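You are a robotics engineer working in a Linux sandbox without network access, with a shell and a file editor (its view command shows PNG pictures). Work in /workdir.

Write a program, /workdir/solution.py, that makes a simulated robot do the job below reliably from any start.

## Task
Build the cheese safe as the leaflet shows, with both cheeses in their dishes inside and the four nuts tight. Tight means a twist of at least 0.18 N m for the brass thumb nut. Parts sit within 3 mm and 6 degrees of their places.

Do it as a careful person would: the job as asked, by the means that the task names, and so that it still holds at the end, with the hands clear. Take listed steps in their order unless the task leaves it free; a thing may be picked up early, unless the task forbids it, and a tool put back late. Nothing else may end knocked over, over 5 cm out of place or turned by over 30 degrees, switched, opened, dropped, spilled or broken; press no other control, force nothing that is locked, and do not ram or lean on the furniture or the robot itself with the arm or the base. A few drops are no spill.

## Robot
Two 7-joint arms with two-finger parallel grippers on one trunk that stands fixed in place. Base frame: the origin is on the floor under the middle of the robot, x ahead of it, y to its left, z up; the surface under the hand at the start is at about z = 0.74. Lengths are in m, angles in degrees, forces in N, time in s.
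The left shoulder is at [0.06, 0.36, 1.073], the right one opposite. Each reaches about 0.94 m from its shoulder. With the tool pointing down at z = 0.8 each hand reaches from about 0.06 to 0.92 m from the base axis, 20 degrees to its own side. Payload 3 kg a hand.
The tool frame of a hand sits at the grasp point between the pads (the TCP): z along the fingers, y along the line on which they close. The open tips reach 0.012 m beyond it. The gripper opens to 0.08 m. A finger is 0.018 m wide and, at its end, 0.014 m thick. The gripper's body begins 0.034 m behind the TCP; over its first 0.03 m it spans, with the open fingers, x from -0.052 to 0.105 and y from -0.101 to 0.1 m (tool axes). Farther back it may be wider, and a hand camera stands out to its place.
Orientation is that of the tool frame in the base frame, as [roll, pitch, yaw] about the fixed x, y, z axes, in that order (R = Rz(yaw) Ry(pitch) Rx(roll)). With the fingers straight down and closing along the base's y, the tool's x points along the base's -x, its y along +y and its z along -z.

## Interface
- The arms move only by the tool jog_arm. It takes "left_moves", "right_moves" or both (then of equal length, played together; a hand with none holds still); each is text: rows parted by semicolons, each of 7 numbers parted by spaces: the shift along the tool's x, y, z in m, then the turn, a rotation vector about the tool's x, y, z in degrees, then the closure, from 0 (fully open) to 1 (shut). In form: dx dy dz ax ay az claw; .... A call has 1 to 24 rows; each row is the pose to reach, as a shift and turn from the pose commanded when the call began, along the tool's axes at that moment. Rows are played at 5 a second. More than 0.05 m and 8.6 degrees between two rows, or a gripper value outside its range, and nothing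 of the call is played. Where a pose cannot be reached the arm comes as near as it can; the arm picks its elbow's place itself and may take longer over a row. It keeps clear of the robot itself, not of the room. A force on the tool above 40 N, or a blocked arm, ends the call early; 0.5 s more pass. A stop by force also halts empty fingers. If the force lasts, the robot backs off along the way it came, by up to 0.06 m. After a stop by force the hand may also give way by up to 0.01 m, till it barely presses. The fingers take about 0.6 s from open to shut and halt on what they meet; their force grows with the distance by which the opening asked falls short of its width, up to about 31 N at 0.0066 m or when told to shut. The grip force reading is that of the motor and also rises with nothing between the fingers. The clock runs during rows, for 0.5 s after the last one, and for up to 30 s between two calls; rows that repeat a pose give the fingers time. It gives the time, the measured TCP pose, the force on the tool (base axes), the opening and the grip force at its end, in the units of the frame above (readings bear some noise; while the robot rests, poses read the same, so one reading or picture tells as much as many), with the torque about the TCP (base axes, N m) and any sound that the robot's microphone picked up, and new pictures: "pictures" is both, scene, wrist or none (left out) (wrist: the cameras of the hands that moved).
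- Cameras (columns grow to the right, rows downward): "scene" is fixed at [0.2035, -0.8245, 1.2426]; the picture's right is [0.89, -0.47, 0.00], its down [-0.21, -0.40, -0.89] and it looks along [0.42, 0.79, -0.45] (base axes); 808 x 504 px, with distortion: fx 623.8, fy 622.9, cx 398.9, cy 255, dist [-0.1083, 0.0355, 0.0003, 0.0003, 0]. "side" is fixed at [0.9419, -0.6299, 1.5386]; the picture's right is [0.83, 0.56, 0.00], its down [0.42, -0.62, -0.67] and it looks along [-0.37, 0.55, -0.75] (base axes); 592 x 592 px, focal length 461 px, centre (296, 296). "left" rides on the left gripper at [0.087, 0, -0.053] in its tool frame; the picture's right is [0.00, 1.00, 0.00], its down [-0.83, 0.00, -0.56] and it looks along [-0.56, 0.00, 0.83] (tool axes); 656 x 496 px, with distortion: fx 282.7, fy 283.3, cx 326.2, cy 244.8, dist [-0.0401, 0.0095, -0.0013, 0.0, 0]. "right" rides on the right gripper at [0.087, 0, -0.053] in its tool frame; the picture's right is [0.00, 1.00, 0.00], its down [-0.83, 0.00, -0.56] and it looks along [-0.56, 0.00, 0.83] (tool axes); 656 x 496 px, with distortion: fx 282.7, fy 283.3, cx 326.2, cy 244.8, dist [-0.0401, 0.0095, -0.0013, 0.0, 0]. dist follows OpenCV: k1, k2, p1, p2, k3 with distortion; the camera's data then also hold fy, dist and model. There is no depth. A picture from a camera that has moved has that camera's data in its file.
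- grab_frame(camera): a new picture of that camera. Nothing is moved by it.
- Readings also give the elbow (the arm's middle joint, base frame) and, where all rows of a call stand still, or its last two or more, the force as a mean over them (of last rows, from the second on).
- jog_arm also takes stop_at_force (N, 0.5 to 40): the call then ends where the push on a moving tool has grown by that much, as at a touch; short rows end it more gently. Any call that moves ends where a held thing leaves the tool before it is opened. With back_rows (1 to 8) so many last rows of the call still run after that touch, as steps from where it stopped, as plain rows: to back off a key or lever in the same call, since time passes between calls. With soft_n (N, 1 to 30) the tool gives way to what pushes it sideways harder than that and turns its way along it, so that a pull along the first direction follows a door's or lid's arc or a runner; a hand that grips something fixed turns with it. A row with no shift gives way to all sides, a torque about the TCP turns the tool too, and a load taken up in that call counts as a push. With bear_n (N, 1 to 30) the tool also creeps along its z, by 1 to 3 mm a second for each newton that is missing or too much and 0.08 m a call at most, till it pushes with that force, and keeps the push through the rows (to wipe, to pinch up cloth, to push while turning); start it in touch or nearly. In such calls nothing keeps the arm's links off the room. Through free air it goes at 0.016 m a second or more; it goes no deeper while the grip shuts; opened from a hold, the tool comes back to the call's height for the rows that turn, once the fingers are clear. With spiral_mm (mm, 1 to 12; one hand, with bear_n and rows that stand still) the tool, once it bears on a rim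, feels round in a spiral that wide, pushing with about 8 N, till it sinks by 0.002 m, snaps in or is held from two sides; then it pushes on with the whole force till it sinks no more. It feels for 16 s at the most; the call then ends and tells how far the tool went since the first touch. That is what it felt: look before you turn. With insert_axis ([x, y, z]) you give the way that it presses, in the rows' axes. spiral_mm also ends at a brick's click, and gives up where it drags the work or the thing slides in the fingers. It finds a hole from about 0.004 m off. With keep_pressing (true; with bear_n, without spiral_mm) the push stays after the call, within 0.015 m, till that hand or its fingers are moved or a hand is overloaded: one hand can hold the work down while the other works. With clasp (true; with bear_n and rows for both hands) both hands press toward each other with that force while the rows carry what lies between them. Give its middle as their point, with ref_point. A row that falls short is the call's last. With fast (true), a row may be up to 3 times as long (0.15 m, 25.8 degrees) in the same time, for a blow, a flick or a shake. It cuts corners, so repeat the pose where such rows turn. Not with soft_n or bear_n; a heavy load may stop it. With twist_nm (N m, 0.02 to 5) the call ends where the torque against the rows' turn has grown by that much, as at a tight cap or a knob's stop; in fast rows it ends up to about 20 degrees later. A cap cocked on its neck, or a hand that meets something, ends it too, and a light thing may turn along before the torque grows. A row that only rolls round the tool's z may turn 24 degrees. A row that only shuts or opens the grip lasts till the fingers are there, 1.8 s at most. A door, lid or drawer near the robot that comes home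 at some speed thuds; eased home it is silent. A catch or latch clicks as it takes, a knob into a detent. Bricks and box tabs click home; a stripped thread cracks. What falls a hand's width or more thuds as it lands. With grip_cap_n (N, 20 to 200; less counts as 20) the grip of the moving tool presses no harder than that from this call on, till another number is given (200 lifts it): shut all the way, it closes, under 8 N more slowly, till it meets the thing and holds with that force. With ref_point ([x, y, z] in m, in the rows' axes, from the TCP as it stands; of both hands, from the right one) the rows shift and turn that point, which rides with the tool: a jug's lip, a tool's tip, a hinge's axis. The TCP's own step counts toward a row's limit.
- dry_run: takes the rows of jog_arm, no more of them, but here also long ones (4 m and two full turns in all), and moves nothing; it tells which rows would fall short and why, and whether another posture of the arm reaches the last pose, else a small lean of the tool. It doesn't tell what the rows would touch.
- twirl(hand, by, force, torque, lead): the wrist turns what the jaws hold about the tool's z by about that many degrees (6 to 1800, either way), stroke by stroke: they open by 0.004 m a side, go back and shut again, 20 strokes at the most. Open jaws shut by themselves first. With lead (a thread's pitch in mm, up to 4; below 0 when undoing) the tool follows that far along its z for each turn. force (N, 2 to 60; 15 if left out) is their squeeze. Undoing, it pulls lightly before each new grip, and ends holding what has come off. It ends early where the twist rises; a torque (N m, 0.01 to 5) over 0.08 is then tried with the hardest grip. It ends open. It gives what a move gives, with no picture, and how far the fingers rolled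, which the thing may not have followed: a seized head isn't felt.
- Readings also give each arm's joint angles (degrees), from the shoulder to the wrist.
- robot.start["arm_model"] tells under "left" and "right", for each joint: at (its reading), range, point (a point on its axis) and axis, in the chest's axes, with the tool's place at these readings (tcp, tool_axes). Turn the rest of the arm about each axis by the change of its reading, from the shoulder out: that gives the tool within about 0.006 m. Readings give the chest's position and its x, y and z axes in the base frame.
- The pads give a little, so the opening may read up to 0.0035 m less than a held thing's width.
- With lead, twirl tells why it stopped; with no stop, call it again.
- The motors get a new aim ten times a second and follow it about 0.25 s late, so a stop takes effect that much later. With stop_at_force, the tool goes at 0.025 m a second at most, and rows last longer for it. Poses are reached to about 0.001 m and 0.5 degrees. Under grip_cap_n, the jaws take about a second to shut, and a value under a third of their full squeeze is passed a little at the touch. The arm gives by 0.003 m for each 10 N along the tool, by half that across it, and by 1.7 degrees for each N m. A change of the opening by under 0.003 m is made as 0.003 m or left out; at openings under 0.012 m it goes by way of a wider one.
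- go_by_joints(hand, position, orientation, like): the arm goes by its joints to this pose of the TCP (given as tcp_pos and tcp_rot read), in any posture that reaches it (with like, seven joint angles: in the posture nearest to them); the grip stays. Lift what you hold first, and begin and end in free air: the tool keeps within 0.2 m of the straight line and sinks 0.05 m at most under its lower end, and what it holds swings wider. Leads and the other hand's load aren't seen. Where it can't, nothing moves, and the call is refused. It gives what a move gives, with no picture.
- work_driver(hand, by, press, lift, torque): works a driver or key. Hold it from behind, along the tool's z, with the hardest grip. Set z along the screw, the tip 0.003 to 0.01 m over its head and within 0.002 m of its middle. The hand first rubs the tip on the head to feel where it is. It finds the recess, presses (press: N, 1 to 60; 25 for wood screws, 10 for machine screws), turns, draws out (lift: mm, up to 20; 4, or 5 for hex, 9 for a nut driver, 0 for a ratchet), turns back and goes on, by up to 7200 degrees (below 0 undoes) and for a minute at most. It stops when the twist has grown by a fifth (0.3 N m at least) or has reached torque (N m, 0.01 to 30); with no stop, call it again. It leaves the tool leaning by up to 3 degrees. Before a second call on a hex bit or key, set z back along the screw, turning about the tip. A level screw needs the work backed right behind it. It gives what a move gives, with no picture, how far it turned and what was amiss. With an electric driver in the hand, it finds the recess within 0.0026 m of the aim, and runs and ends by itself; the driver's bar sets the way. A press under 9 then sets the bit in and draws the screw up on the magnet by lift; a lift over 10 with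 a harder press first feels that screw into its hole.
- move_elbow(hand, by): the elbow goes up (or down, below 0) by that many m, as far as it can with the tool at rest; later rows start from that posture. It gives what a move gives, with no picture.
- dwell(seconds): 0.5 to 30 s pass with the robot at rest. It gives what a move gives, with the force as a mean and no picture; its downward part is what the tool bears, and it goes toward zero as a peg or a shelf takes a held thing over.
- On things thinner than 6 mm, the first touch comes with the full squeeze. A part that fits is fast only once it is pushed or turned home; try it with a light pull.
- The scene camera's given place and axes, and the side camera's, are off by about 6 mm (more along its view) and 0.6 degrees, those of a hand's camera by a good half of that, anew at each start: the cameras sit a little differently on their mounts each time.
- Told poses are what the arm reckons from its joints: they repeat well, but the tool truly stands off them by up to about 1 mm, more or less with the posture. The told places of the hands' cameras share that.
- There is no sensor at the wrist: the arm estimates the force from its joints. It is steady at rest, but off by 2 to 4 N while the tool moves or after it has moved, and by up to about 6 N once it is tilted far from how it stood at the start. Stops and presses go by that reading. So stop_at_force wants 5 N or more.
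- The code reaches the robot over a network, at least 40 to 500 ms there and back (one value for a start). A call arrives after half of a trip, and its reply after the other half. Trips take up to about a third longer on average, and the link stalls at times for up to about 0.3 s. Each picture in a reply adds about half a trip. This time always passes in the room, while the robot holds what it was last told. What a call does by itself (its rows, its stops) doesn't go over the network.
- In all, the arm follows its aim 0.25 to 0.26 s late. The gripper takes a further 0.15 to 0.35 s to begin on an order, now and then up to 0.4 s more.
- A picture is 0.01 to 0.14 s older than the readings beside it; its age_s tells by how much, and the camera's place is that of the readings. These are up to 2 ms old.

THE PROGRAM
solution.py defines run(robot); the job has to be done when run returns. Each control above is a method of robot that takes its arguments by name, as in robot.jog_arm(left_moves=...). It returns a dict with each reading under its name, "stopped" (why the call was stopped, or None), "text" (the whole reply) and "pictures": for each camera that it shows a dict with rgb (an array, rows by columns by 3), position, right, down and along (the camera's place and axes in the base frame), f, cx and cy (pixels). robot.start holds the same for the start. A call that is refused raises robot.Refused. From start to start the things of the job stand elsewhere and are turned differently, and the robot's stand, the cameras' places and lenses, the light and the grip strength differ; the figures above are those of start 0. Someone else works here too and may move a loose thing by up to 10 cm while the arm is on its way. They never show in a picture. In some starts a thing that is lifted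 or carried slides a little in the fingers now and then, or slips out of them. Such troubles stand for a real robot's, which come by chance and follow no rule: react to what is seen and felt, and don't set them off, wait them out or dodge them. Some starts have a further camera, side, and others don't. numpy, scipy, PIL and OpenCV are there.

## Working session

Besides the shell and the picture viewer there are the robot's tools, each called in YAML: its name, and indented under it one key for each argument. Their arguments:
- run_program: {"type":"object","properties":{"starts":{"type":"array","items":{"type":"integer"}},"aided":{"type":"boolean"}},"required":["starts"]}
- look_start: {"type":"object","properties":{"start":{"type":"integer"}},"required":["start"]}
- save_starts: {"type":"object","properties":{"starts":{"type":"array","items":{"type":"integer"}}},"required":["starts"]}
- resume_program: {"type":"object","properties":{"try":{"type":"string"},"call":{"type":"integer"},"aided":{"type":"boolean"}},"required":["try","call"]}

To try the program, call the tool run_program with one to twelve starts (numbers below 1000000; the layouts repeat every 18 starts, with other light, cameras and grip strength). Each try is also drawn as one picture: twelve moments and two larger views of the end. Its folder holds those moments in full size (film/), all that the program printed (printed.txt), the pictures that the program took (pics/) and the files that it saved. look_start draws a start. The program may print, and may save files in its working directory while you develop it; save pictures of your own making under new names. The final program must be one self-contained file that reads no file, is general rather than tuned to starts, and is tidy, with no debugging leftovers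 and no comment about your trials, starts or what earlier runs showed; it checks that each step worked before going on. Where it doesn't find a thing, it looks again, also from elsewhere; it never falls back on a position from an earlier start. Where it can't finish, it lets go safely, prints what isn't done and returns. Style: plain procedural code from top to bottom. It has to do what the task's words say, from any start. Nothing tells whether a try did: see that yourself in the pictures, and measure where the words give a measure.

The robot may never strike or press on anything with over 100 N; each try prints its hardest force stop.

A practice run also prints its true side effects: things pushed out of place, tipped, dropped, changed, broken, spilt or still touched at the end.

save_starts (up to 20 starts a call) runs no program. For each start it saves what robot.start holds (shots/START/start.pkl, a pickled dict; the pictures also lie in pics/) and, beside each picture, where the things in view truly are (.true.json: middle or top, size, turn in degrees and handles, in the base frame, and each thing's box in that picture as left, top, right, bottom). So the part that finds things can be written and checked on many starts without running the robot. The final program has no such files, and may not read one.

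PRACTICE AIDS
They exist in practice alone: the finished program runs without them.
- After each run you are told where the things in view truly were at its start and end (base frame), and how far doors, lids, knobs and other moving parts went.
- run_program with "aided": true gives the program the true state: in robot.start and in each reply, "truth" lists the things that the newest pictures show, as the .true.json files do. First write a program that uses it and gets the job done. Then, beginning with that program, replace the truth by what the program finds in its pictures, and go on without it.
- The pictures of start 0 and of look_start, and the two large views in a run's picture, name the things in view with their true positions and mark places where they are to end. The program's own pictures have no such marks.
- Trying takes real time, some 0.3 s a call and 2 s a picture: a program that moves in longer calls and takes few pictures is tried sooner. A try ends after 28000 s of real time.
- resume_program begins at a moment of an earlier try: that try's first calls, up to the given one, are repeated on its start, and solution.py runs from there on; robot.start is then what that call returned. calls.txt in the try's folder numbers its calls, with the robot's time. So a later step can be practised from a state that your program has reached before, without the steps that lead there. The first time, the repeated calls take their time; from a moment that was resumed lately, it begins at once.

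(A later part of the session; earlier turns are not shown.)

run_program:
  starts: [800,801,802,803,804,805,806,807,808,809,810,811]

```text
start 800: the program ran to its end; ended at 1542 s after 449 calls; force stops 0; side effects: none; picture: runs/046_start800/film.png
truly, at the start (base frame, m): cheese safe base middle [0.411, 0.037, 0.813], turned 110.0 degrees; corner post middle [0.442, 0.408, 0.802], turned -90.0 degrees; corner post middle [0.442, 0.35, 0.802], turned -90.0 degrees; corner post middle [0.442, 0.292, 0.802], turned 0.0 degrees; corner post middle [0.441, 0.234, 0.802], turned 90.0 degrees; gauze panel middle [0.633, 0.308, 0.798], turned -118.0 degrees; gauze panel middle [0.676, 0.286, 0.798], turned -118.0 degrees; gauze panel middle [0.719, 0.264, 0.798], turned -118.0 degrees; back board middle [0.761, 0.241, 0.798], turned -118.0 degrees; small cured cheese middle [0.684, 0.071, 0.759], turned -109.0 degrees; small cured cheese middle [0.467, -0.361, 0.759], turned 70.0 degrees; cheese safe roof middle [0.659, -0.283, 0.758], turned -100.0 degrees; brass thumb nut middle [0.64, -0.449, 0.748], turned 22.0 degrees; brass thumb nut middle [0.358, -0.157, 0.748], turned -41.0 degrees; brass thumb nut middle [0.728, -0.126, 0.748], turned -31.0 degrees; brass thumb nut middle [0.635, -0.027, 0.748], turned -93.0 degrees
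truly, at the end (base frame, m): cheese safe base middle [0.411, 0.036, 0.813], turned 109.0 degrees; corner post middle [0.307, 0.087, 0.812], turned -71.0 degrees; corner post middle [0.462, 0.142, 0.812], turned -160.0 degrees; corner post middle [0.361, -0.068, 0.812], turned 20.0 degrees; corner post middle [0.516, -0.013, 0.812], turned 109.0 degrees; gauze panel middle [0.384, 0.114, 0.814], turned -161.0 degrees; gauze panel middle [0.439, -0.04, 0.814], turned -161.0 degrees; gauze panel middle [0.334, 0.01, 0.814], turned -71.0 degrees; back board middle [0.489, 0.064, 0.814], turned -71.0 degrees; small cured cheese middle [0.423, 0.006, 0.783], turned 165.0 degrees; small cured cheese middle [0.401, 0.067, 0.783], turned 135.0 degrees; cheese safe roof middle [0.412, 0.035, 0.88], turned -71.0 degrees; brass thumb nut middle [0.361, -0.068, 0.88], turned 64.0 degrees; brass thumb nut middle [0.461, 0.141, 0.88], turned -81.0 degrees; brass thumb nut middle [0.516, -0.014, 0.88], turned -15.0 degrees; brass thumb nut middle [0.307, 0.087, 0.88], turned -156.0 degrees
The cheese safe is built.
[107] SLIP post 3.9s [array([ 435.6,  185.4, 1020.5])]
[110] find_again post [ 435.5  185.4 1025.6]
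[124]   -> True [323.6 230.9 751.6] lean 90 []
[124] ease post lean 90 -> 90 cost 6.7
[141] find_again post [ 520.5 -160.3  751.8]
[148]   -> True [ 481.5 -190.7  751.1] lean 90 []
END t=1542 calls 449 views 89 cpu 93

start 801: the program ran to its end; ended at 1417 s after 402 calls; force stops 0; side effects: none; picture: runs/046_start801/film.png
truly, at the start (base frame, m): cheese safe base middle [0.637, 0.106, 0.813], turned -75.0 degrees; corner post middle [0.424, 0.415, 0.802], turned -85.0 degrees; corner post middle [0.429, 0.357, 0.802], turned -85.0 degrees; corner post middle [0.434, 0.299, 0.802], turned 5.0 degrees; corner post middle [0.439, 0.241, 0.802], turned 95.0 degrees; gauze panel middle [0.636, 0.346, 0.798], turned -87.0 degrees; gauze panel middle [0.684, 0.349, 0.798], turned -87.0 degrees; gauze panel middle [0.732, 0.351, 0.798], turned -87.0 degrees; back board middle [0.78, 0.353, 0.798], turned -87.0 degrees; small cured cheese middle [0.443, 0.128, 0.759], turned -105.0 degrees; small cured cheese middle [0.689, -0.321, 0.759], turned 135.0 degrees; cheese safe roof middle [0.723, -0.147, 0.758], turned -91.0 degrees; brass thumb nut middle [0.423, -0.282, 0.748], turned -151.0 degrees; brass thumb nut middle [0.415, -0.017, 0.748], turned 33.0 degrees; brass thumb nut middle [0.797, 0.065, 0.748], turned -175.0 degrees; brass thumb nut middle [0.844, 0.358, 0.748], turned -55.0 degrees
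truly, at the end (base frame, m): cheese safe base middle [0.537, 0.086, 0.813], turned -76.0 degrees; corner post middle [0.596, 0.185, 0.812], turned -167.0 degrees; corner post middle [0.438, 0.146, 0.812], turned -76.0 degrees; corner post middle [0.476, -0.013, 0.812], turned 13.0 degrees; corner post middle [0.636, 0.026, 0.812], turned 104.0 degrees; gauze panel middle [0.556, 0.006, 0.814], turned -166.0 degrees; gauze panel middle [0.518, 0.166, 0.814], turned 14.0 degrees; gauze panel middle [0.617, 0.105, 0.814], turned -76.0 degrees; back board middle [0.458, 0.067, 0.814], turned -76.0 degrees; small cured cheese middle [0.529, 0.119, 0.783], turned -99.0 degrees; small cured cheese middle [0.544, 0.053, 0.783], turned 103.0 degrees; cheese safe roof middle [0.537, 0.085, 0.88], turned -76.0 degrees; brass thumb nut middle [0.477, -0.013, 0.88], turned -92.0 degrees; brass thumb nut middle [0.437, 0.146, 0.88], turned 59.0 degrees; brass thumb nut middle [0.636, 0.026, 0.88], turned 109.0 degrees; brass thumb nut middle [0.596, 0.185, 0.88], turned -173.0 degrees
The cheese safe is built.
[29] ease cheese lean 0 -> 0 cost 2.6
[32] find_again cheese [443.  128.3 778. ]
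[39]   -> True [386.2 142.1 757.4] lean 1 []
[39] ease cheese lean 1 -> 0 cost 2.8
[67] ease nut lean 0 -> 0 cost 5.3
[325] tighten nut FAILED
END t=1417 calls 402 views 79 cpu 75

start 802: the program ran to its end; ended at 1665 s after 417 calls; force stops 0; side effects: none; picture: runs/046_start802/film.png
truly, at the start (base frame, m): cheese safe base middle [0.683, -0.02, 0.813], turned -94.0 degrees; corner post middle [0.541, 0.367, 0.802], turned -75.0 degrees; corner post middle [0.557, 0.311, 0.802], turned -75.0 degrees; corner post middle [0.572, 0.255, 0.802], turned 15.0 degrees; corner post middle [0.587, 0.199, 0.802], turned 105.0 degrees; gauze panel middle [0.745, 0.29, 0.798], turned -111.0 degrees; gauze panel middle [0.79, 0.272, 0.798], turned -111.0 degrees; gauze panel middle [0.834, 0.255, 0.798], turned -111.0 degrees; back board middle [0.879, 0.237, 0.798], turned -111.0 degrees; small cured cheese middle [0.472, -0.055, 0.759], turned 162.0 degrees; small cured cheese middle [0.551, -0.267, 0.759], turned 9.0 degrees; cheese safe roof middle [0.753, -0.286, 0.758], turned -85.0 degrees; brass thumb nut middle [0.615, -0.478, 0.748], turned 168.0 degrees; brass thumb nut middle [0.801, -0.462, 0.748], turned -121.0 degrees; brass thumb nut middle [0.9, -0.174, 0.748], turned 30.0 degrees; brass thumb nut middle [0.844, -0.127, 0.748], turned -50.0 degrees
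truly, at the end (base frame, m): cheese safe base middle [0.564, 0.037, 0.813], turned -94.0 degrees; corner post middle [0.639, -0.052, 0.812], turned 86.0 degrees; corner post middle [0.489, 0.125, 0.812], turned -96.0 degrees; corner post middle [0.476, -0.039, 0.812], turned -4.0 degrees; corner post middle [0.652, 0.112, 0.812], turned 175.0 degrees; gauze panel middle [0.558, -0.045, 0.814], turned -5.0 degrees; gauze panel middle [0.571, 0.118, 0.814], turned -5.0 degrees; gauze panel middle [0.646, 0.031, 0.814], turned -94.0 degrees; back board middle [0.483, 0.043, 0.814], turned -95.0 degrees; small cured cheese middle [0.569, 0.069, 0.783], turned 80.0 degrees; small cured cheese middle [0.563, 0.005, 0.783], turned -56.0 degrees; cheese safe roof middle [0.564, 0.036, 0.88], turned -94.0 degrees; brass thumb nut middle [0.476, -0.038, 0.88], turned -168.0 degrees; brass thumb nut middle [0.489, 0.125, 0.88], turned -108.0 degrees; brass thumb nut middle [0.653, 0.112, 0.88], turned -108.0 degrees; brass thumb nut middle [0.64, -0.051, 0.88], turned -30.0 degrees
The cheese safe is built.
[26] ease cheese lean 0 -> 0 cost 1.8
[30] find_again cheese [471.8 -55.7 778. ]
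[39]   -> True [532.3 -17.8 759. ] lean 1 []
[39] ease cheese lean 1 -> 0 cost 2.0
[67] ease nut lean 0 -> 0 cost 8.2
[288]   insert nut False [0.7 0.3 7.4] [-0.9  0.1  0.8]
END t=1665 calls 417 views 82 cpu 104

start 803: the program ran to its end; ended at 1304 s after 353 calls; force stops 0; side effects: none; picture: runs/046_start803/film.png
truly, at the start (base frame, m): cheese safe base middle [0.486, 0.017, 0.813], turned -108.0 degrees; corner post middle [0.421, 0.378, 0.802], turned -63.0 degrees; corner post middle [0.447, 0.327, 0.802], turned -63.0 degrees; corner post middle [0.474, 0.275, 0.802], turned 27.0 degrees; corner post middle [0.5, 0.223, 0.802], turned 117.0 degrees; gauze panel middle [0.659, 0.272, 0.798], turned -98.0 degrees; gauze panel middle [0.707, 0.265, 0.798], turned -98.0 degrees; gauze panel middle [0.754, 0.258, 0.798], turned -98.0 degrees; back board middle [0.802, 0.251, 0.798], turned -98.0 degrees; small cured cheese middle [0.8, 0.033, 0.759], turned 5.0 degrees; small cured cheese middle [0.486, -0.249, 0.759], turned 84.0 degrees; cheese safe roof middle [0.672, -0.358, 0.758], turned -88.0 degrees; brass thumb nut middle [0.418, -0.178, 0.748], turned -75.0 degrees; brass thumb nut middle [0.682, -0.146, 0.748], turned 121.0 degrees; brass thumb nut middle [0.688, 0.048, 0.748], turned 117.0 degrees; brass thumb nut middle [0.721, -0.086, 0.748], turned 118.0 degrees
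truly, at the end (base frame, m): cheese safe base middle [0.484, 0.017, 0.813], turned -108.0 degrees; corner post middle [0.536, -0.087, 0.812], turned 71.0 degrees; corner post middle [0.432, 0.121, 0.812], turned -109.0 degrees; corner post middle [0.38, -0.035, 0.812], turned -18.0 degrees; corner post middle [0.587, 0.069, 0.812], turned 162.0 degrees; gauze panel middle [0.458, -0.061, 0.814], turned -19.0 degrees; gauze panel middle [0.51, 0.095, 0.814], turned -18.0 degrees; gauze panel middle [0.562, -0.009, 0.814], turned -108.0 degrees; back board middle [0.406, 0.043, 0.814], turned -108.0 degrees; small cured cheese middle [0.495, 0.05, 0.783], turned 46.0 degrees; small cured cheese middle [0.475, -0.013, 0.783], turned -175.0 degrees; cheese safe roof middle [0.485, 0.016, 0.88], turned -109.0 degrees; brass thumb nut middle [0.432, 0.121, 0.88], turned -65.0 degrees; brass thumb nut middle [0.536, -0.087, 0.88], turned 107.0 degrees; brass thumb nut middle [0.587, 0.069, 0.88], turned -146.0 degrees; brass thumb nut middle [0.38, -0.035, 0.88], turned 100.0 degrees
The cheese safe is built.

END t=1304 calls 353 views 69 cpu 53

start 804: the program ran to its end; ended at 1724 s after 445 calls; force stops 0; side effects: none; picture: runs/046_start804/film.png
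truly, at the start (base frame, m): cheese safe base middle [0.587, 0.098, 0.813], turned -5.0 degrees; corner post middle [0.57, 0.434, 0.802], turned -87.0 degrees; corner post middle [0.573, 0.376, 0.802], turned -87.0 degrees; corner post middle [0.575, 0.318, 0.802], turned 3.0 degrees; corner post middle [0.578, 0.26, 0.802], turned 93.0 degrees; gauze panel middle [0.695, 0.345, 0.798], turned -73.0 degrees; gauze panel middle [0.74, 0.359, 0.798], turned -73.0 degrees; gauze panel middle [0.786, 0.373, 0.798], turned -73.0 degrees; back board middle [0.832, 0.387, 0.798], turned -73.0 degrees; small cured cheese middle [0.554, -0.173, 0.759], turned 90.0 degrees; small cured cheese middle [0.572, -0.34, 0.759], turned 51.0 degrees; cheese safe roof middle [0.765, -0.17, 0.758], turned -92.0 degrees; brass thumb nut middle [0.459, -0.113, 0.748], turned 123.0 degrees; brass thumb nut middle [0.455, -0.183, 0.748], turned 73.0 degrees; brass thumb nut middle [0.838, 0.132, 0.748], turned -66.0 degrees; brass thumb nut middle [0.58, -0.109, 0.748], turned -178.0 degrees
truly, at the end (base frame, m): cheese safe base middle [0.505, 0.097, 0.813], turned -4.0 degrees; corner post middle [0.593, 0.173, 0.812], turned 175.0 degrees; corner post middle [0.429, 0.185, 0.812], turned -95.0 degrees; corner post middle [0.417, 0.022, 0.812], turned -4.0 degrees; corner post middle [0.581, 0.01, 0.812], turned 86.0 degrees; gauze panel middle [0.499, 0.016, 0.814], turned -4.0 degrees; gauze panel middle [0.587, 0.092, 0.814], turned -94.0 degrees; gauze panel middle [0.423, 0.104, 0.814], turned -94.0 degrees; back board middle [0.512, 0.179, 0.814], turned -4.0 degrees; small cured cheese middle [0.473, 0.1, 0.783], turned -155.0 degrees; small cured cheese middle [0.538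, 0.095, 0.783], turned 79.0 degrees; cheese safe roof middle [0.505, 0.098, 0.88], turned -4.0 degrees; brass thumb nut middle [0.417, 0.022, 0.88], turned 119.0 degrees; brass thumb nut middle [0.593, 0.173, 0.88], turned 50.0 degrees; brass thumb nut middle [0.426, 0.216, 0.751], turned -80.0 degrees; brass thumb nut middle [0.581, 0.01, 0.88], turned 167.0 degrees
Not done: tightening 1 of the nuts
[245]   insert nut False [0.3 0.3 6.9] [-1.3  1.   1.2]
[278]   insert nut False [-0.1 -0.4  5.5] [-3.  -0.1 -0.4]
[285] jog_arm STOPPED stopped in row 2 (left hand): it sank and bears again, or is held from two sides; the commanded pose is now the measured one
[305] SLIP nut 1.3s [array([ 454.8, -183.2,  785.1])]
[308] grasp failed nut
[308] find_again nut [ 454.8 -183.2  756. ]
END t=1724 calls 445 views 88 cpu 93

start 805: the program ran to its end; ended at 1638 s after 407 calls; force stops 0; side effects: none; picture: runs/046_start805/film.png
truly, at the start (base frame, m): cheese safe base middle [0.614, -0.045, 0.813], turned -82.0 degrees; corner post middle [0.466, 0.309, 0.802], turned -67.0 degrees; corner post middle [0.489, 0.256, 0.802], turned -67.0 degrees; corner post middle [0.512, 0.203, 0.802], turned 23.0 degrees; corner post middle [0.534, 0.149, 0.802], turned 113.0 degrees; gauze panel middle [0.657, 0.273, 0.798], turned -93.0 degrees; gauze panel middle [0.705, 0.271, 0.798], turned -93.0 degrees; gauze panel middle [0.753, 0.268, 0.798], turned -93.0 degrees; back board middle [0.801, 0.266, 0.798], turned -93.0 degrees; small cured cheese middle [0.425, -0.067, 0.759], turned 44.0 degrees; small cured cheese middle [0.436, -0.255, 0.759], turned -109.0 degrees; cheese safe roof middle [0.621, -0.283, 0.758], turned -87.0 degrees;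 brass thumb nut middle [0.46, -0.425, 0.748], turned 92.0 degrees; brass thumb nut middle [0.387, -0.35, 0.748], turned -33.0 degrees; brass thumb nut middle [0.799, -0.158, 0.748], turned 16.0 degrees; brass thumb nut middle [0.783, 0.015, 0.748], turned -98.0 degrees
truly, at the end (base frame, m): cheese safe base middle [0.558, -0.047, 0.813], turned -82.0 degrees; corner post middle [0.65, -0.117, 0.812], turned 99.0 degrees; corner post middle [0.488, -0.139, 0.812], turned 9.0 degrees; corner post middle [0.465, 0.023, 0.812], turned -83.0 degrees; corner post middle [0.627, 0.046, 0.812], turned -172.0 degrees; gauze panel middle [0.569, -0.128, 0.814], turned -172.0 degrees; gauze panel middle [0.546, 0.034, 0.814], turned 8.0 degrees; gauze panel middle [0.476, -0.058, 0.814], turned -82.0 degrees; back board middle [0.639, -0.036, 0.814], turned -82.0 degrees; small cured cheese middle [0.562, -0.078, 0.783], turned 53.0 degrees; small cured cheese middle [0.553, -0.014, 0.783], turned -146.0 degrees; cheese safe roof middle [0.558, -0.047, 0.88], turned -82.0 degrees; brass thumb nut middle [0.488, -0.139, 0.88], turned 131.0 degrees; brass thumb nut middle [0.65, -0.116, 0.88], turned -1.0 degrees; brass thumb nut middle [0.627, 0.046, 0.88], turned 41.0 degrees; brass thumb nut middle [0.465, 0.023, 0.88], turned -33.0 degrees
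Not done: tightening 1 of the nuts
[26] ease cheese lean 0 -> 0 cost 1.7
[55] ease nut lean 0 -> 0 cost 5.5
[292] tighten nut FAILED
[371] tighten nut FAILED
[378] tighten nut FAILED
[385] tighten nut FAILED
END t=1638 calls 407 views 77 cpu 61

start 806: the program ran to its end; ended at 1642 s after 413 calls; force stops 0; side effects: none; picture: runs/046_start806/film.png
truly, at the start (base frame, m): cheese safe base middle [0.682, -0.042, 0.813], turned -6.0 degrees; corner post middle [0.433, 0.31, 0.802], turned -78.0 degrees; corner post middle [0.445, 0.254, 0.802], turned -78.0 degrees; corner post middle [0.457, 0.197, 0.802], turned 12.0 degrees; corner post middle [0.47, 0.14, 0.802], turned 102.0 degrees; gauze panel middle [0.603, 0.304, 0.798], turned -101.0 degrees; gauze panel middle [0.65, 0.295, 0.798], turned -101.0 degrees; gauze panel middle [0.697, 0.286, 0.798], turned -101.0 degrees; back board middle [0.744, 0.276, 0.798], turned -101.0 degrees; small cured cheese middle [0.302, -0.236, 0.759], turned 129.0 degrees; small cured cheese middle [0.403, -0.1, 0.759], turned -15.0 degrees; cheese safe roof middle [0.683, -0.272, 0.758], turned -89.0 degrees; brass thumb nut middle [0.526, -0.533, 0.748], turned -129.0 degrees; brass thumb nut middle [0.445, -0.252, 0.748], turned 9.0 degrees; brass thumb nut middle [0.821, 0.252, 0.748], turned -120.0 degrees; brass thumb nut middle [0.518, -0.005, 0.748], turned 12.0 degrees
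truly, at the end (base frame, m): cheese safe base middle [0.6, -0.004, 0.813], turned -5.0 degrees; corner post middle [0.675, -0.094, 0.812], turned 84.0 degrees; corner post middle [0.526, 0.085, 0.812], turned -94.0 degrees; corner post middle [0.511, -0.078, 0.812], turned -5.0 degrees; corner post middle [0.69, 0.071, 0.812], turned 175.0 degrees; gauze panel middle [0.594, -0.086, 0.814], turned -5.0 degrees; gauze panel middle [0.682, -0.012, 0.814], turned -95.0 degrees; gauze panel middle [0.52, 0.004, 0.814], turned -95.0 degrees; back board middle [0.608, 0.078, 0.814], turned -5.0 degrees; small cured cheese middle [0.632, -0.008, 0.783], turned -116.0 degrees; small cured cheese middle [0.568, 0.0, 0.783], turned -6.0 degrees; cheese safe roof middle [0.6, -0.003, 0.88], turned 175.0 degrees; brass thumb nut middle [0.674, -0.093, 0.88], turned -111.0 degrees; brass thumb nut middle [0.511, -0.078, 0.88], turned 5.0 degrees; brass thumb nut middle [0.526, 0.085, 0.88], turned 141.0 degrees; brass thumb nut middle [0.69, 0.07, 0.88], turned -13.0 degrees
The cheese safe is built.
[26] ease nut lean 0 -> 0 cost 4.1
[221] SLIP panel 7.3s [array([619.2,  -6.6, 997. ])]
[224] find_again panel [ 619.    -6.4 1005. ]
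[233]   -> True [605.2  -5.2 875.9] lean 26 []
[283]   insert nut False [0.2 0.  7.4] [ 0.9 -0.5  1.1]
[315]   insert nut False [ 0.3 -0.4  6.9] [-0.9  0.3 -0.4]
END t=1642 calls 413 views 79 cpu 92

start 807: the program ran to its end; ended at 1525 s after 419 calls; force stops 0; side effects: none; picture: runs/046_start807/film.png
truly, at the start (base frame, m): cheese safe base middle [0.495, -0.011, 0.813], turned -104.0 degrees; corner post middle [0.569, 0.338, 0.802], turned -115.0 degrees; corner post middle [0.544, 0.285, 0.802], turned -115.0 degrees; corner post middle [0.52, 0.233, 0.802], turned -25.0 degrees; corner post middle [0.496, 0.18, 0.802], turned 65.0 degrees; gauze panel middle [0.692, 0.254, 0.798], turned -114.0 degrees; gauze panel middle [0.735, 0.234, 0.798], turned -114.0 degrees; gauze panel middle [0.779, 0.215, 0.798], turned -114.0 degrees; back board middle [0.823, 0.195, 0.798], turned -114.0 degrees; small cured cheese middle [0.699, 0.003, 0.759], turned 141.0 degrees; small cured cheese middle [0.433, -0.258, 0.759], turned -30.0 degrees; cheese safe roof middle [0.744, -0.303, 0.758], turned -88.0 degrees; brass thumb nut middle [0.617, -0.504, 0.748], turned -130.0 degrees; brass thumb nut middle [0.824, -0.443, 0.748], turned 29.0 degrees; brass thumb nut middle [0.861, 0.053, 0.748], turned 176.0 degrees; brass thumb nut middle [0.7, -0.071, 0.748], turned -165.0 degrees
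truly, at the end (base frame, m): cheese safe base middle [0.455, -0.028, 0.813], turned -104.0 degrees; corner post middle [0.514, -0.128, 0.812], turned 76.0 degrees; corner post middle [0.396, 0.072, 0.812], turned -108.0 degrees; corner post middle [0.355, -0.088, 0.812], turned -17.0 degrees; corner post middle [0.555, 0.03, 0.812], turned 166.0 degrees; gauze panel middle [0.435, -0.108, 0.814], turned -14.0 degrees; gauze panel middle [0.534, -0.049, 0.814], turned -105.0 degrees; gauze panel middle [0.476, 0.05, 0.814], turned -14.0 degrees; back board middle [0.376, -0.008, 0.814], turned -104.0 degrees; small cured cheese middle [0.464, 0.003, 0.783], turned -143.0 degrees; small cured cheese middle [0.447, -0.06, 0.783], turned 16.0 degrees; cheese safe roof middle [0.455, -0.029, 0.88], turned -104.0 degrees; brass thumb nut middle [0.355, -0.087, 0.88], turned -112.0 degrees; brass thumb nut middle [0.555, 0.031, 0.88], turned 25.0 degrees; brass thumb nut middle [0.396, 0.071, 0.88], turned -160.0 degrees; brass thumb nut middle [0.514, -0.128, 0.88], turned 167.0 degrees
The cheese safe is built.
[38] ease nut lean 0 -> 0 cost 10.9
[43] find_again nut [858.6  52.4 756. ]
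[49]   -> True [783.2  62.4 746.4] lean 11 []
[49] ease nut lean 11 -> 0 cost 5.7
[180] SLIP board 2.3s [array([822.5, 194.3, 946.5])]
[183] grasp failed board
END t=1525 calls 419 views 84 cpu 96

start 808: the program ran to its end; ended at 1429 s after 363 calls; force stops 0; side effects: none; picture: runs/046_start808/film.png
truly, at the start (base frame, m): cheese safe base middle [0.44, -0.086, 0.813], turned 4.0 degrees; corner post middle [0.481, 0.314, 0.802], turned -122.0 degrees; corner post middle [0.451, 0.265, 0.802], turned -122.0 degrees; corner post middle [0.42, 0.215, 0.802], turned -32.0 degrees; corner post middle [0.389, 0.166, 0.802], turned 58.0 degrees; gauze panel middle [0.629, 0.103, 0.798], turned -61.0 degrees; gauze panel middle [0.671, 0.126, 0.798], turned -61.0 degrees; gauze panel middle [0.714, 0.149, 0.798], turned -61.0 degrees; back board middle [0.756, 0.172, 0.798], turned -61.0 degrees; small cured cheese middle [0.441, -0.513, 0.759], turned -139.0 degrees; small cured cheese middle [0.487, -0.404, 0.759], turned -53.0 degrees; cheese safe roof middle [0.714, -0.316, 0.758], turned -88.0 degrees; brass thumb nut middle [0.535, -0.25, 0.748], turned -60.0 degrees; brass thumb nut middle [0.621, -0.483, 0.748], turned 91.0 degrees; brass thumb nut middle [0.583, -0.097, 0.748], turned -93.0 degrees; brass thumb nut middle [0.805, -0.047, 0.748], turned 102.0 degrees
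truly, at the end (base frame, m): cheese safe base middle [0.44, -0.086, 0.813], turned 4.0 degrees; corner post middle [0.363, -0.174, 0.812], turned 4.0 degrees; corner post middle [0.516, 0.001, 0.812], turned -177.0 degrees; corner post middle [0.353, -0.01, 0.812], turned -86.0 degrees; corner post middle [0.526, -0.163, 0.812], turned 94.0 degrees; gauze panel middle [0.445, -0.168, 0.814], turned -176.0 degrees; gauze panel middle [0.358, -0.092, 0.814], turned -86.0 degrees; gauze panel middle [0.521, -0.082, 0.814], turned -86.0 degrees; back board middle [0.434, -0.005, 0.814], turned -176.0 degrees; small cured cheese middle [0.473, -0.085, 0.783], turned -91.0 degrees; small cured cheese middle [0.407, -0.088, 0.783], turned -95.0 degrees; cheese safe roof middle [0.439, -0.087, 0.88], turned -177.0 degrees; brass thumb nut middle [0.527, -0.163, 0.88], turned -96.0 degrees; brass thumb nut middle [0.363, -0.173, 0.88], turned 130.0 degrees; brass thumb nut middle [0.353, -0.009, 0.88], turned -49.0 degrees; brass thumb nut middle [0.516, 0.001, 0.88], turned 130.0 degrees
The cheese safe is built.
[28] ease nut lean 0 -> 0 cost 3.6
END t=1428 calls 363 views 71 cpu 57

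start 809: the program ran to its end; ended at 2091 s after 590 calls; force stops 0; side effects: none; picture: runs/046_start809/film.png
truly, at the start (base frame, m): cheese safe base middle [0.665, -0.078, 0.813], turned -88.0 degrees; corner post middle [0.567, 0.288, 0.802], turned -95.0 degrees; corner post middle [0.562, 0.23, 0.802], turned -95.0 degrees; corner post middle [0.557, 0.172, 0.802], turned -5.0 degrees; corner post middle [0.551, 0.114, 0.802], turned 85.0 degrees; gauze panel middle [0.699, 0.248, 0.798], turned -113.0 degrees; gauze panel middle [0.743, 0.229, 0.798], turned -113.0 degrees; gauze panel middle [0.787, 0.211, 0.798], turned -113.0 degrees; back board middle [0.832, 0.192, 0.798], turned -113.0 degrees; small cured cheese middle [0.495, -0.154, 0.759], turned 133.0 degrees; small cured cheese middle [0.665, -0.532, 0.759], turned -129.0 degrees; cheese safe roof middle [0.719, -0.331, 0.758], turned -96.0 degrees; brass thumb nut middle [0.444, -0.4, 0.748], turned 66.0 degrees; brass thumb nut middle [0.536, -0.609, 0.748], turned -48.0 degrees; brass thumb nut middle [0.468, -0.245, 0.748], turned -9.0 degrees; brass thumb nut middle [0.812, 0.049, 0.748], turned -37.0 degrees
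truly, at the end (base frame, m): cheese safe base middle [0.564, -0.042, 0.813], turned -88.0 degrees; corner post middle [0.485, -0.127, 0.812], turned -1.0 degrees; corner post middle [0.65, -0.121, 0.812], turned 92.0 degrees; corner post middle [0.479, 0.037, 0.812], turned -89.0 degrees; corner post middle [0.644, 0.043, 0.812], turned -178.0 degrees; gauze panel middle [0.563, 0.04, 0.814], turned 2.0 degrees; gauze panel middle [0.568, -0.124, 0.814], turned -177.0 degrees; gauze panel middle [0.483, -0.045, 0.814], turned -88.0 degrees; back board middle [0.648, -0.038, 0.814], turned -88.0 degrees; small cured cheese middle [0.566, -0.074, 0.783], turned 180.0 degrees; small cured cheese middle [0.564, -0.009, 0.783], turned -67.0 degrees; cheese safe roof middle [0.565, -0.042, 0.88], turned -88.0 degrees; brass thumb nut middle [0.485, -0.126, 0.88], turned 84.0 degrees; brass thumb nut middle [0.48, 0.038, 0.88], turned -11.0 degrees; brass thumb nut middle [0.649, -0.121, 0.88], turned -8.0 degrees; brass thumb nut middle [0.644, 0.043, 0.88], turned -131.0 degrees
The cheese safe is built.
[26] ease cheese lean 0 -> 0 cost 2.0
[35] SLIP cheese 2.8s [array([ 493.8, -154.5,  799.2])]
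[38] grasp failed cheese
[38] find_again cheese [ 494.2 -154.2  778. ]
[47]   -> True [ 494.7 -154.1  758.9] lean 1 []
[47] ease cheese lean 1 -> 0 cost 2.1
END t=2090 calls 590 views 120 cpu 194

start 810: the program ran to its end; ended at 1416 s after 374 calls; force stops 0; side effects: none; picture: runs/046_start810/film.png
truly, at the start (base frame, m): cheese safe base middle [0.648, 0.021, 0.813], turned -86.0 degrees; corner post middle [0.528, 0.373, 0.802], turned -98.0 degrees; corner post middle [0.52, 0.316, 0.802], turned -98.0 degrees; corner post middle [0.511, 0.259, 0.802], turned -8.0 degrees; corner post middle [0.503, 0.201, 0.802], turned 82.0 degrees; gauze panel middle [0.746, 0.24, 0.798], turned -79.0 degrees; gauze panel middle [0.794, 0.249, 0.798], turned -79.0 degrees; gauze panel middle [0.841, 0.258, 0.798], turned -79.0 degrees; back board middle [0.888, 0.267, 0.798], turned -79.0 degrees; small cured cheese middle [0.576, -0.201, 0.759], turned 151.0 degrees; small cured cheese middle [0.618, -0.286, 0.759], turned 86.0 degrees; cheese safe roof middle [0.795, -0.26, 0.758], turned -90.0 degrees; brass thumb nut middle [0.454, -0.313, 0.748], turned 54.0 degrees; brass thumb nut middle [0.645, -0.432, 0.748], turned -113.0 degrees; brass thumb nut middle [0.846, -0.058, 0.748], turned 8.0 degrees; brass thumb nut middle [0.848, 0.021, 0.748], turned 100.0 degrees
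truly, at the end (base frame, m): cheese safe base middle [0.51, 0.021, 0.813], turned -87.0 degrees; corner post middle [0.597, -0.058, 0.812], turned 93.0 degrees; corner post middle [0.424, 0.098, 0.812], turned -87.0 degrees; corner post middle [0.432, -0.066, 0.812], turned 3.0 degrees; corner post middle [0.588, 0.106, 0.812], turned -175.0 degrees; gauze panel middle [0.514, -0.062, 0.814], turned -177.0 degrees; gauze panel middle [0.506, 0.102, 0.814], turned 3.0 degrees; gauze panel middle [0.428, 0.016, 0.814], turned -87.0 degrees; back board middle [0.593, 0.024, 0.814], turned -87.0 degrees; small cured cheese middle [0.509, 0.053, 0.783], turned -176.0 degrees; small cured cheese middle [0.512, -0.012, 0.783], turned 13.0 degrees; cheese safe roof middle [0.511, 0.02, 0.88], turned -87.0 degrees; brass thumb nut middle [0.432, -0.066, 0.88], turned 77.0 degrees; brass thumb nut middle [0.596, -0.057, 0.88], turned -97.0 degrees; brass thumb nut middle [0.424, 0.098, 0.88], turned 37.0 degrees; brass thumb nut middle [0.926, 0.059, 0.748], turned 93.0 degrees
Not done: thumb nuts, tightening 1 of the nuts
[40] ease nut lean 0 -> 0 cost 7.6
[44] find_again nut [847.7  21.  756. ]
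[51]   -> True [925.3  59.6 748.9] lean 0 []
[51] ease nut lean 0 None
[51] set_aside nut FAILED
[51] ease nut lean 0 -> 0 cost 6.0
END t=1416 calls 374 views 75 cpu 236

start 811: the program ran to its end; ended at 1438 s after 401 calls; force stops 0; side effects: none; picture: runs/046_start811/film.png
truly, at the start (base frame, m): cheese safe base middle [0.688, 0.061, 0.813], turned 9.0 degrees; corner post middle [0.779, -0.302, 0.802], turned 94.0 degrees; corner post middle [0.775, -0.244, 0.802], turned 94.0 degrees; corner post middle [0.772, -0.186, 0.802], turned -176.0 degrees; corner post middle [0.768, -0.128, 0.802], turned -86.0 degrees; gauze panel middle [0.612, -0.215, 0.798], turned 85.0 degrees; gauze panel middle [0.564, -0.211, 0.798], turned 85.0 degrees; gauze panel middle [0.516, -0.207, 0.798], turned 85.0 degrees; back board middle [0.469, -0.203, 0.798], turned 85.0 degrees; small cured cheese middle [0.846, 0.24, 0.759], turned 5.0 degrees; small cured cheese middle [0.752, 0.396, 0.759], turned -49.0 degrees; cheese safe roof middle [0.576, 0.326, 0.758], turned -88.0 degrees; brass thumb nut middle [0.746, 0.243, 0.748], turned -163.0 degrees; brass thumb nut middle [0.694, 0.488, 0.748], turned -6.0 degrees; brass thumb nut middle [0.511, 0.089, 0.748], turned -43.0 degrees; brass thumb nut middle [0.388, -0.206, 0.748], turned -127.0 degrees
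truly, at the end (base frame, m): cheese safe base middle [0.586, 0.022, 0.813], turned 10.0 degrees; corner post middle [0.682, -0.044, 0.812], turned 100.0 degrees; corner post middle [0.52, -0.073, 0.812], turned 11.0 degrees; corner post middle [0.652, 0.117, 0.812], turned -170.0 degrees; corner post middle [0.491, 0.088, 0.812], turned -79.0 degrees; gauze panel middle [0.506, 0.008, 0.814], turned 100.0 degrees; gauze panel middle [0.667, 0.037, 0.814], turned 100.0 degrees; gauze panel middle [0.572, 0.103, 0.814], turned 10.0 degrees; back board middle [0.601, -0.058, 0.814], turned 10.0 degrees; small cured cheese middle [0.556, 0.016, 0.783], turned -148.0 degrees; small cured cheese middle [0.618, 0.029, 0.783], turned -69.0 degrees; cheese safe roof middle [0.585, 0.022, 0.88], turned 10.0 degrees; brass thumb nut middle [0.52, -0.073, 0.88], turned 138.0 degrees; brass thumb nut middle [0.491, 0.088, 0.88], turned -85.0 degrees; brass thumb nut middle [0.653, 0.117, 0.88], turned -56.0 degrees; brass thumb nut middle [0.681, -0.044, 0.88], turned -55.0 degrees
The cheese safe is built.
[26] ease nut lean 0 -> 0 cost 3.9
[54] ease nut lean 0 -> 0 cost 6.0
[89] find_again cheese [846.3 239.9 778. ]
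[96]   -> True [880.4 331.1 758.9] lean 0 []
END t=1438 calls 401 views 78 cpu 94
```

```bash
cd /workdir; for s in 804 805 810 801; do echo == $s; cut -c1-220 runs/046_start$s/events.txt; done; echo; sed -n '/^\[2[6-9][0-9]\]/p' runs/046_start805/log.txt | cut -c1-200 | tail -32
```

```text
== 804
[245]   insert nut False [0.3 0.3 6.9] [-1.3  1.   1.2]
[278]   insert nut False [-0.1 -0.4  5.5] [-3.  -0.1 -0.4]
[285] jog_arm STOPPED stopped in row 2 (left hand): it sank and bears again, or is held from two sides; the commanded pose is now the measured one
[305] SLIP nut 1.3s [array([ 454.8, -183.2,  785.1])]
[308] grasp failed nut
[308] find_again nut [ 454.8 -183.2  756. ]
[315]   -> True [ 456.2 -183.4  746.5] lean 0 []
[344] find_again nut [837.6 132.1 756. ]
[351]   -> True [816.7 185.9 747.3] lean 2 []
[358] SLIP nut 1.7s [array([817. , 185.4, 784.2])]
[361] grasp failed nut
[361] find_again nut [817.  185.1 755.3]
[368]   -> True [815.9 185.9 746.8] lean 8 []
[379]   insert nut False [0.8 0.  7.6] [-2.2 -0.7  1.8]
[386] jog_arm STOPPED stopped in row 2 (left hand): it sank and bears again, or is held from two sides; the commanded pose is now the measured one
[400] tighten nut FAILED
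[430] tighten nut FAILED
[433] twirl STOPPED the jaws are shut, and hold nothing
[437] tighten nut FAILED
[440] twirl STOPPED the jaws are shut, and hold nothing
[444] tighten nut FAILED
== 805
[26] ease cheese lean 0 -> 0 cost 1.7
[55] ease nut lean 0 -> 0 cost 5.5
[292] tighten nut FAILED
[371] tighten nut FAILED
[378] tighten nut FAILED
[385] tighten nut FAILED
== 810
[40] ease nut lean 0 -> 0 cost 7.6
[44] find_again nut [847.7  21.  756. ]
[51]   -> True [925.3  59.6 748.9] lean 0 []
[51] ease nut lean 0 None
[51] set_aside nut FAILED
[51] ease nut lean 0 -> 0 cost 6.0
[272]   insert nut False [0.2 0.6 6.9] [-0.3  1.5 -0.8]
[315] ease nut lean 0 None
[315] drag nut None
[315] fit_part nut FAILED
[326]   insert nut False [0.2 0.4 7.3] [-0.4  1.  -1.8]
[345] ease nut lean 0 None
[345] drag nut None
[345] fit_part nut FAILED
[352] tighten nut FAILED
== 801
[29] ease cheese lean 0 -> 0 cost 2.6
[32] find_again cheese [443.  128.3 778. ]
[39]   -> True [386.2 142.1 757.4] lean 1 []
[39] ease cheese lean 1 -> 0 cost 2.8
[67] ease nut lean 0 -> 0 cost 5.3
[325] tighten nut FAILED

[262]    fit <genexpr>/<lambda> share 0.76 d [-0.3  0.1 -0.4] rot [-0.1  0.3 -0.1] at [557.4 -46.1 938.7]
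[262]    fit <genexpr>/<lambda> share 0.76 d [-0.3  0.1 -0.4] rot [-0.1  0.3 -0.1] at [557.4 -46.1 938.7]
[264]   insert roof True [-0.   0.5  0.2] [-0.4  1.2  1.5]
[268]    fit find_safe/roof_outline share 0.82 d [-0.3 -0.4 -1.7] rot [ 0.  0. -0.] at [557.6 -46.7 870.3]
[268]    fit find_safe/tips_outline share 0.71 d [0.4 0.3 0. ] rot [0. 0. 0.] at [557.2 -46.3 738.3]
[268]    fit sits/roof_outline share 0.82 d [ 0.  -0.  -0.1] rot [0. 0. 0.] at [557.6 -46.7 870.1]
[268] CHECKPOINT fit_part nut t=657
[268]   plan nut right 30 0 (0, 0) 3.7 tool tilt 0 -> 0 target [ 487.1 -138.7  893.3] lean 0
[270]    fit standing/<lambda> share 0.78 d [ 0.  -0.6  0. ] rot [0. 0. 0.] at [ 459.3 -425.3  756. ]
[277]    fit <genexpr>/<lambda> share 0.67 d [-0.1 -0.   0.6] rot [ 0.  1. -0.] at [563.  -64.5 997.9]
[277]    fit <genexpr>/<lambda> share 0.48 d [-1.3  0.1  0.5] rot [-0.   0.6 -0. ] at [563.3 -67.3 999.9]
[277]    fit find_safe/roof_outline share 0.83 d [ 0.3  0.1 -1.8] rot [0.  0.  0.1] at [557.4 -46.5 870.2]
[277]    fit find_safe/tips_outline share 0.78 d [ 0. -0.  0.] rot [ 0.   0.  -0.1] at [557.1 -46.  738.2]
[279] jog_arm stop: stopped in row 9 (right hand): the force on the tool changed by as muc {}
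[279]   insert nut True [-0.4 -0.2 -0.1] [-0.1 -0.2 -0.3]
[283]    fit find_safe/roof_outline share 0.75 d [-0.1 -0.5 -1.7] rot [ 0.   0.  -0.1] at [556.9 -46.4 870.3]
[283]    fit find_safe/tips_outline share 0.77 d [-0.  -0.1  0. ] rot [ 0.  0. -0.] at [556.7 -46.1 738.3]
[283]    fit sits/nut_outline share 0.79 d [-0.1 -0.3 -0.3] rot [0. 0. 0.] at [ 486.6 -138.3  893.1]
[283] CHECKPOINT tighten nut t=689
[286] twirl ['fingers rolled: 1050.0', 'strokes: 7']
[287] twirl ['fingers rolled: 890.0', 'strokes: 6']
[288] twirl stop: the twist at the wrist rose to the torque asked for {'fingers rolled': 275.0}
[288] twirl ['fingers rolled: 275.0', 'strokes: 4']
[292]    fit find_safe/roof_outline share 0.81 d [ 0.1  0.1 -1.9] rot [0.  0.  0.8] at [556.8 -47.4 870.1]
[292]    fit find_safe/tips_outline share 0.79 d [ 0.1 -0.   0. ] rot [0.  0.  0.1] at [556.6 -46.9 738.1]
[292]    fit tighten/nut_outline share 0.58 d [ 0.  -0.2 -0.2] rot [ 0.  0. -0.] at [ 486.2 -139.   889. ]
[292] EVENT tighten nut FAILED
[292] CHECKPOINT fit_part nut t=866
[292]   plan nut right 45 0 (0, 0) 3.4 tool tilt 0 -> 0 target [ 648.7 -117.5  893.1] lean 0
[294]    fit standing/<lambda> share 0.77 d [ 0.  -0.4  0. ] rot [0. 0. 0.] at [ 386.8 -349.6  756. ]
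```

```bash
cd /workdir && sed -n '/^\[3[6-9][0-9]\]/p' runs/046_start805/log.txt | cut -c1-200 | sed -n 1,36p; grep -h "tighten/nut_outline" runs/046_start80[1]/log.txt runs/046_start810/log.txt | cut -c1-200; echo; sed -n '/^\[\(37[5-9]\|3[89][0-9]\|4[0-4][0-9]\)\]/p' runs/046_start804/log.txt | cut -c1-200 | grep -v "find_safe/tips" | sed -n '1,32p'
```

```text
[360] twirl stop: the twist at the wrist rose to the torque asked for {'fingers rolled': 213.0}
[360] twirl ['fingers rolled: 213.0', 'strokes: 4']
[364]    fit find_safe/roof_outline share 0.79 d [-0.1 -0.6 -1.6] rot [ 0.   0.  -0.2] at [557.  -46.3 870.4]
[364]    fit find_safe/tips_outline share 0.00 d [0. 0. 0.] rot [0. 0. 0.] at [556.8 -45.8 738.4]
[364]    fit tighten/nut_outline share 0.71 d [-0.  -0.1 -0. ] rot [0. 0. 0.] at [627.2  46.5 886.4]
[364] CHECKPOINT tighten nut t=1491
[367] twirl stop: the twist at the wrist rose to the torque asked for {'fingers rolled': 2.0}
[367] twirl ['fingers rolled: 2.0', 'strokes: 2']
[371]    fit find_safe/roof_outline share 0.84 d [ 0.9  0.  -2. ] rot [0.  0.  0.1] at [556.9 -46.4 870. ]
[371]    fit find_safe/tips_outline share 0.00 d [0. 0. 0.] rot [0. 0. 0.] at [556.7 -45.9 738. ]
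[371]    fit tighten/nut_outline share 0.58 d [-0.1 -0.1  0.5] rot [0. 0. 0.] at [ 486.7 -138.4  888.5]
[371] EVENT tighten nut FAILED
[371] CHECKPOINT tighten nut t=1515
[374] twirl stop: the twist at the wrist rose to the torque asked for {'fingers rolled': 2.0}
[374] twirl ['fingers rolled: 2.0', 'strokes: 2']
[378]    fit find_safe/roof_outline share 0.83 d [ 0.9  0.5 -1.8] rot [0.  0.  0.1] at [557.3 -46.6 870.2]
[378]    fit find_safe/tips_outline share 0.00 d [0. 0. 0.] rot [ 0.  0. -0.] at [557.  -46.1 738.2]
[378]    fit tighten/nut_outline share 0.62 d [-0.1 -0.1  0.7] rot [ 0.  0. -0.] at [ 487.3 -138.7  888.8]
[378] EVENT tighten nut FAILED
[378] CHECKPOINT tighten nut t=1538
[381] twirl stop: the twist at the wrist rose to the torque asked for {'fingers rolled': 2.0}
[381] twirl ['fingers rolled: 2.0', 'strokes: 2']
[385]    fit find_safe/roof_outline share 0.84 d [ 0.7 -0.2 -2. ] rot [0.  0.  0.1] at [557.3 -46.8 870. ]
[385]    fit find_safe/tips_outline share 0.00 d [0. 0. 0.] rot [0. 0. 0.] at [557.1 -46.4 738. ]
[385]    fit tighten/nut_outline share 0.66 d [ 0.  -0.  -0.1] rot [0. 0. 0.] at [ 487.5 -139.1  888.9]
[385] EVENT tighten nut FAILED
[385] CHECKPOINT tighten nut t=1561
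[388] twirl stop: the twist at the wrist rose to the torque asked for {'fingers rolled': 1.0}
[388] twirl ['fingers rolled: 1.0', 'strokes: 2']
[392]    fit find_safe/roof_outline share 0.82 d [ 0.4  0.1 -1.6] rot [ 0.   0.  -0.1] at [557.1 -46.5 870.4]
[392]    fit find_safe/tips_outline share 0.00 d [-0.  0.  0.] rot [ 0.  0. -0.] at [556.9 -46.  738.4]
[392]    fit tighten/nut_outline share 0.72 d [ 0.   0.2 -0.6] rot [ 0.  0. -0.] at [ 649.3 -115.8  886.8]
[392] CHECKPOINT tighten nut t=1585
[395] twirl stop: the twist at the wrist rose to the torque asked for {'fingers rolled': 2.0}
[395] twirl ['fingers rolled: 2.0', 'strokes: 2']
[399]    fit find_safe/roof_outline share 0.90 d [ 0.1  0.5 -1.7] rot [0.  0.  0.1] at [557.6 -46.5 870.3]
[299]    fit tighten/nut_outline share 0.80 d [-0.1  0.1  0.3] rot [ 0.  0. -0.] at [477.7 -13.7 887.1]
[325]    fit tighten/nut_outline share 0.62 d [-0.3 -0.2 -0.6] rot [0. 0. 0.] at [438.7 146.3 889.2]
[349]    fit tighten/nut_outline share 0.84 d [ 0.1 -0.1 -0.7] rot [ 0.  0. -0.] at [636.3  24.4 887.4]
[373]    fit tighten/nut_outline share 0.69 d [0.1 0.2 1.5] rot [0. 0. 0.] at [596.1 184.6 887.6]
[380]    fit tighten/nut_outline share 0.81 d [-0.  -0.1 -0.8] rot [0. 0. 0.] at [476.1 -13.3 887.1]
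[387]    fit tighten/nut_outline share 0.82 d [-0.3 -0.  -0.2] rot [0. 0. 0.] at [437.4 145.9 887.6]
[394]    fit tighten/nut_outline share 0.81 d [ 0.1 -0.2 -0.8] rot [ 0.  0. -0.] at [635.5  25.6 887.3]
[401]    fit tighten/nut_outline share 0.74 d [ 0.2  0.2 -0.4] rot [0. 0. 0.] at [596.4 184.7 888. ]
[291]    fit tighten/nut_outline share 0.81 d [-0.1 -0.1 -0.3] rot [0. 0. 0.] at [433.6 -65.4 887.9]
[315]    fit tighten/nut_outline share 0.74 d [0.1 0.1 0.1] rot [ 0.  0. -0.] at [596.5 -55.9 887.4]
[345]    fit tighten/nut_outline share 0.85 d [-0.  -0.1 -0.6] rot [ 0.  0. -0.] at [423.7  98.6 887.7]
[352]    fit tighten/nut_outline share 0.62 d [ 0.4 -0.1  0. ] rot [0. 0. 0.] at [432.5 -65.5 888.8]
[359]    fit tighten/nut_outline share 0.81 d [ 0.2 -0.1  0. ] rot [ 0.  0. -0.] at [432.5 -65.5 887.7]
[366]    fit tighten/nut_outline share 0.78 d [0.1 0.  0.1] rot [ 0.  0. -0.] at [596.1 -56.2 887.3]
[373]    fit tighten/nut_outline share 0.86 d [ 0.1 -0.2 -0.6] rot [ 0.  0. -0.] at [424.2  98.8 887.1]

[377]    fit <genexpr>/<lambda> share 0.44 d [-1.1  0.2 -0.3] rot [-0.   0.9 -0. ] at [503.   71.5 999.7]
[377]    fit <genexpr>/<lambda> share 0.57 d [ 1.9 -0.1 -0.9] rot [ 0.   0.3 -0. ] at [502.4  67.7 997.7]
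[377]    fit find_safe/roof_outline share 0.82 d [ 0.1 -0.3 -1.2] rot [0. 0. 0.] at [507.9  98.8 870.8]
[379] jog_arm stop: stopped in row 5 (left hand): the force on the tool changed by as much {}
[379] EVENT   insert nut False [0.8 0.  7.6] [-2.2 -0.7  1.8]
[383]    fit <genexpr>/<lambda> share 0.46 d [-2.8 -0.1  0.6] rot [0.  2.2 0. ] at [503.4  72.6 998.5]
[383]    fit <genexpr>/<lambda> share 0.68 d [-0.9 -0.2  0.2] rot [ 0.   0.7 -0. ] at [503.   68.1 994.8]
[383]    fit find_safe/roof_outline share 0.81 d [-0.   0.2 -1.2] rot [0. 0. 0.] at [507.9  98.6 870.8]
[385] jog_arm stop: stopped in row 8 (left hand): the force on the tool changed by as much {}
[386] EVENT jog_arm STOPPED stopped in row 2 (left hand): it sank and bears again, or is held from two sides; the commanded pose is now the measured one
[386] jog_arm ['the left tool went since the first touch: [-0.0042, 0.0083, -0.0152]']
[387]   insert nut True [-4.3  8.6 -1.4] [-2.1  0.2 -3.3]
[391]    fit find_safe/roof_outline share 0.71 d [-0.2  0.2 -1.1] rot [ 0.  0. -0.] at [506.2  97.3 870.9]
[391]    fit sits/nut_outline share 0.40 d [ 0.8 -1.8  0.2] rot [0. 0. 0.] at [429.6 186.6 894.1]
[391] CHECKPOINT tighten nut t=1260
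[394] twirl ['heard: thud', 'fingers rolled: 1040.0', 'strokes: 7']
[395] twirl ['fingers rolled: 900.0', 'strokes: 6']
[396] twirl ['fingers rolled: 820.0', 'strokes: 6']
[400]    fit find_safe/roof_outline share 0.79 d [-0.3 -0.6 -1.1] rot [ 0.  0. -0.] at [505.5  97.9 870.9]
[400]    fit tighten/nut_outline share 0.34 d [ 0.1 -0.1  0.4] rot [ 0.  0. -0.] at [429.6 185.6 893.3]
[400] EVENT tighten nut FAILED
[400] CHECKPOINT tighten nut t=1451
[403] twirl stop: the twist at the wrist rose to the torque asked for {'fingers rolled': 1.0}
[403] twirl ['fingers rolled: 1.0', 'strokes: 2']
[407]    fit find_safe/roof_outline share 0.77 d [-0.1  0.1 -0.7] rot [ 0.   0.  -0.1] at [505.6  97.8 871.3]
[407]    fit tighten/nut_outline share 0.81 d [ 0.1 -0.1 -2.3] rot [ 0.  0. -0.] at [580.9   9.6 888. ]
[407] CHECKPOINT tighten nut t=1473
[410] twirl stop: the twist at the wrist rose to the torque asked for {'fingers rolled': 1.0}
[410] twirl ['fingers rolled: 1.0', 'strokes: 2']
[414]    fit find_safe/roof_outline share 0.76 d [-0.2 -0.1 -1.1] rot [ 0.  0. -0.] at [505.8  98.  870.9]
[414]    fit tighten/nut_outline share 0.78 d [-0.  -0.  -0.5] rot [0. 0. 0.] at [417.6  22.1 887.3]
[414] CHECKPOINT tighten nut t=1494
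```

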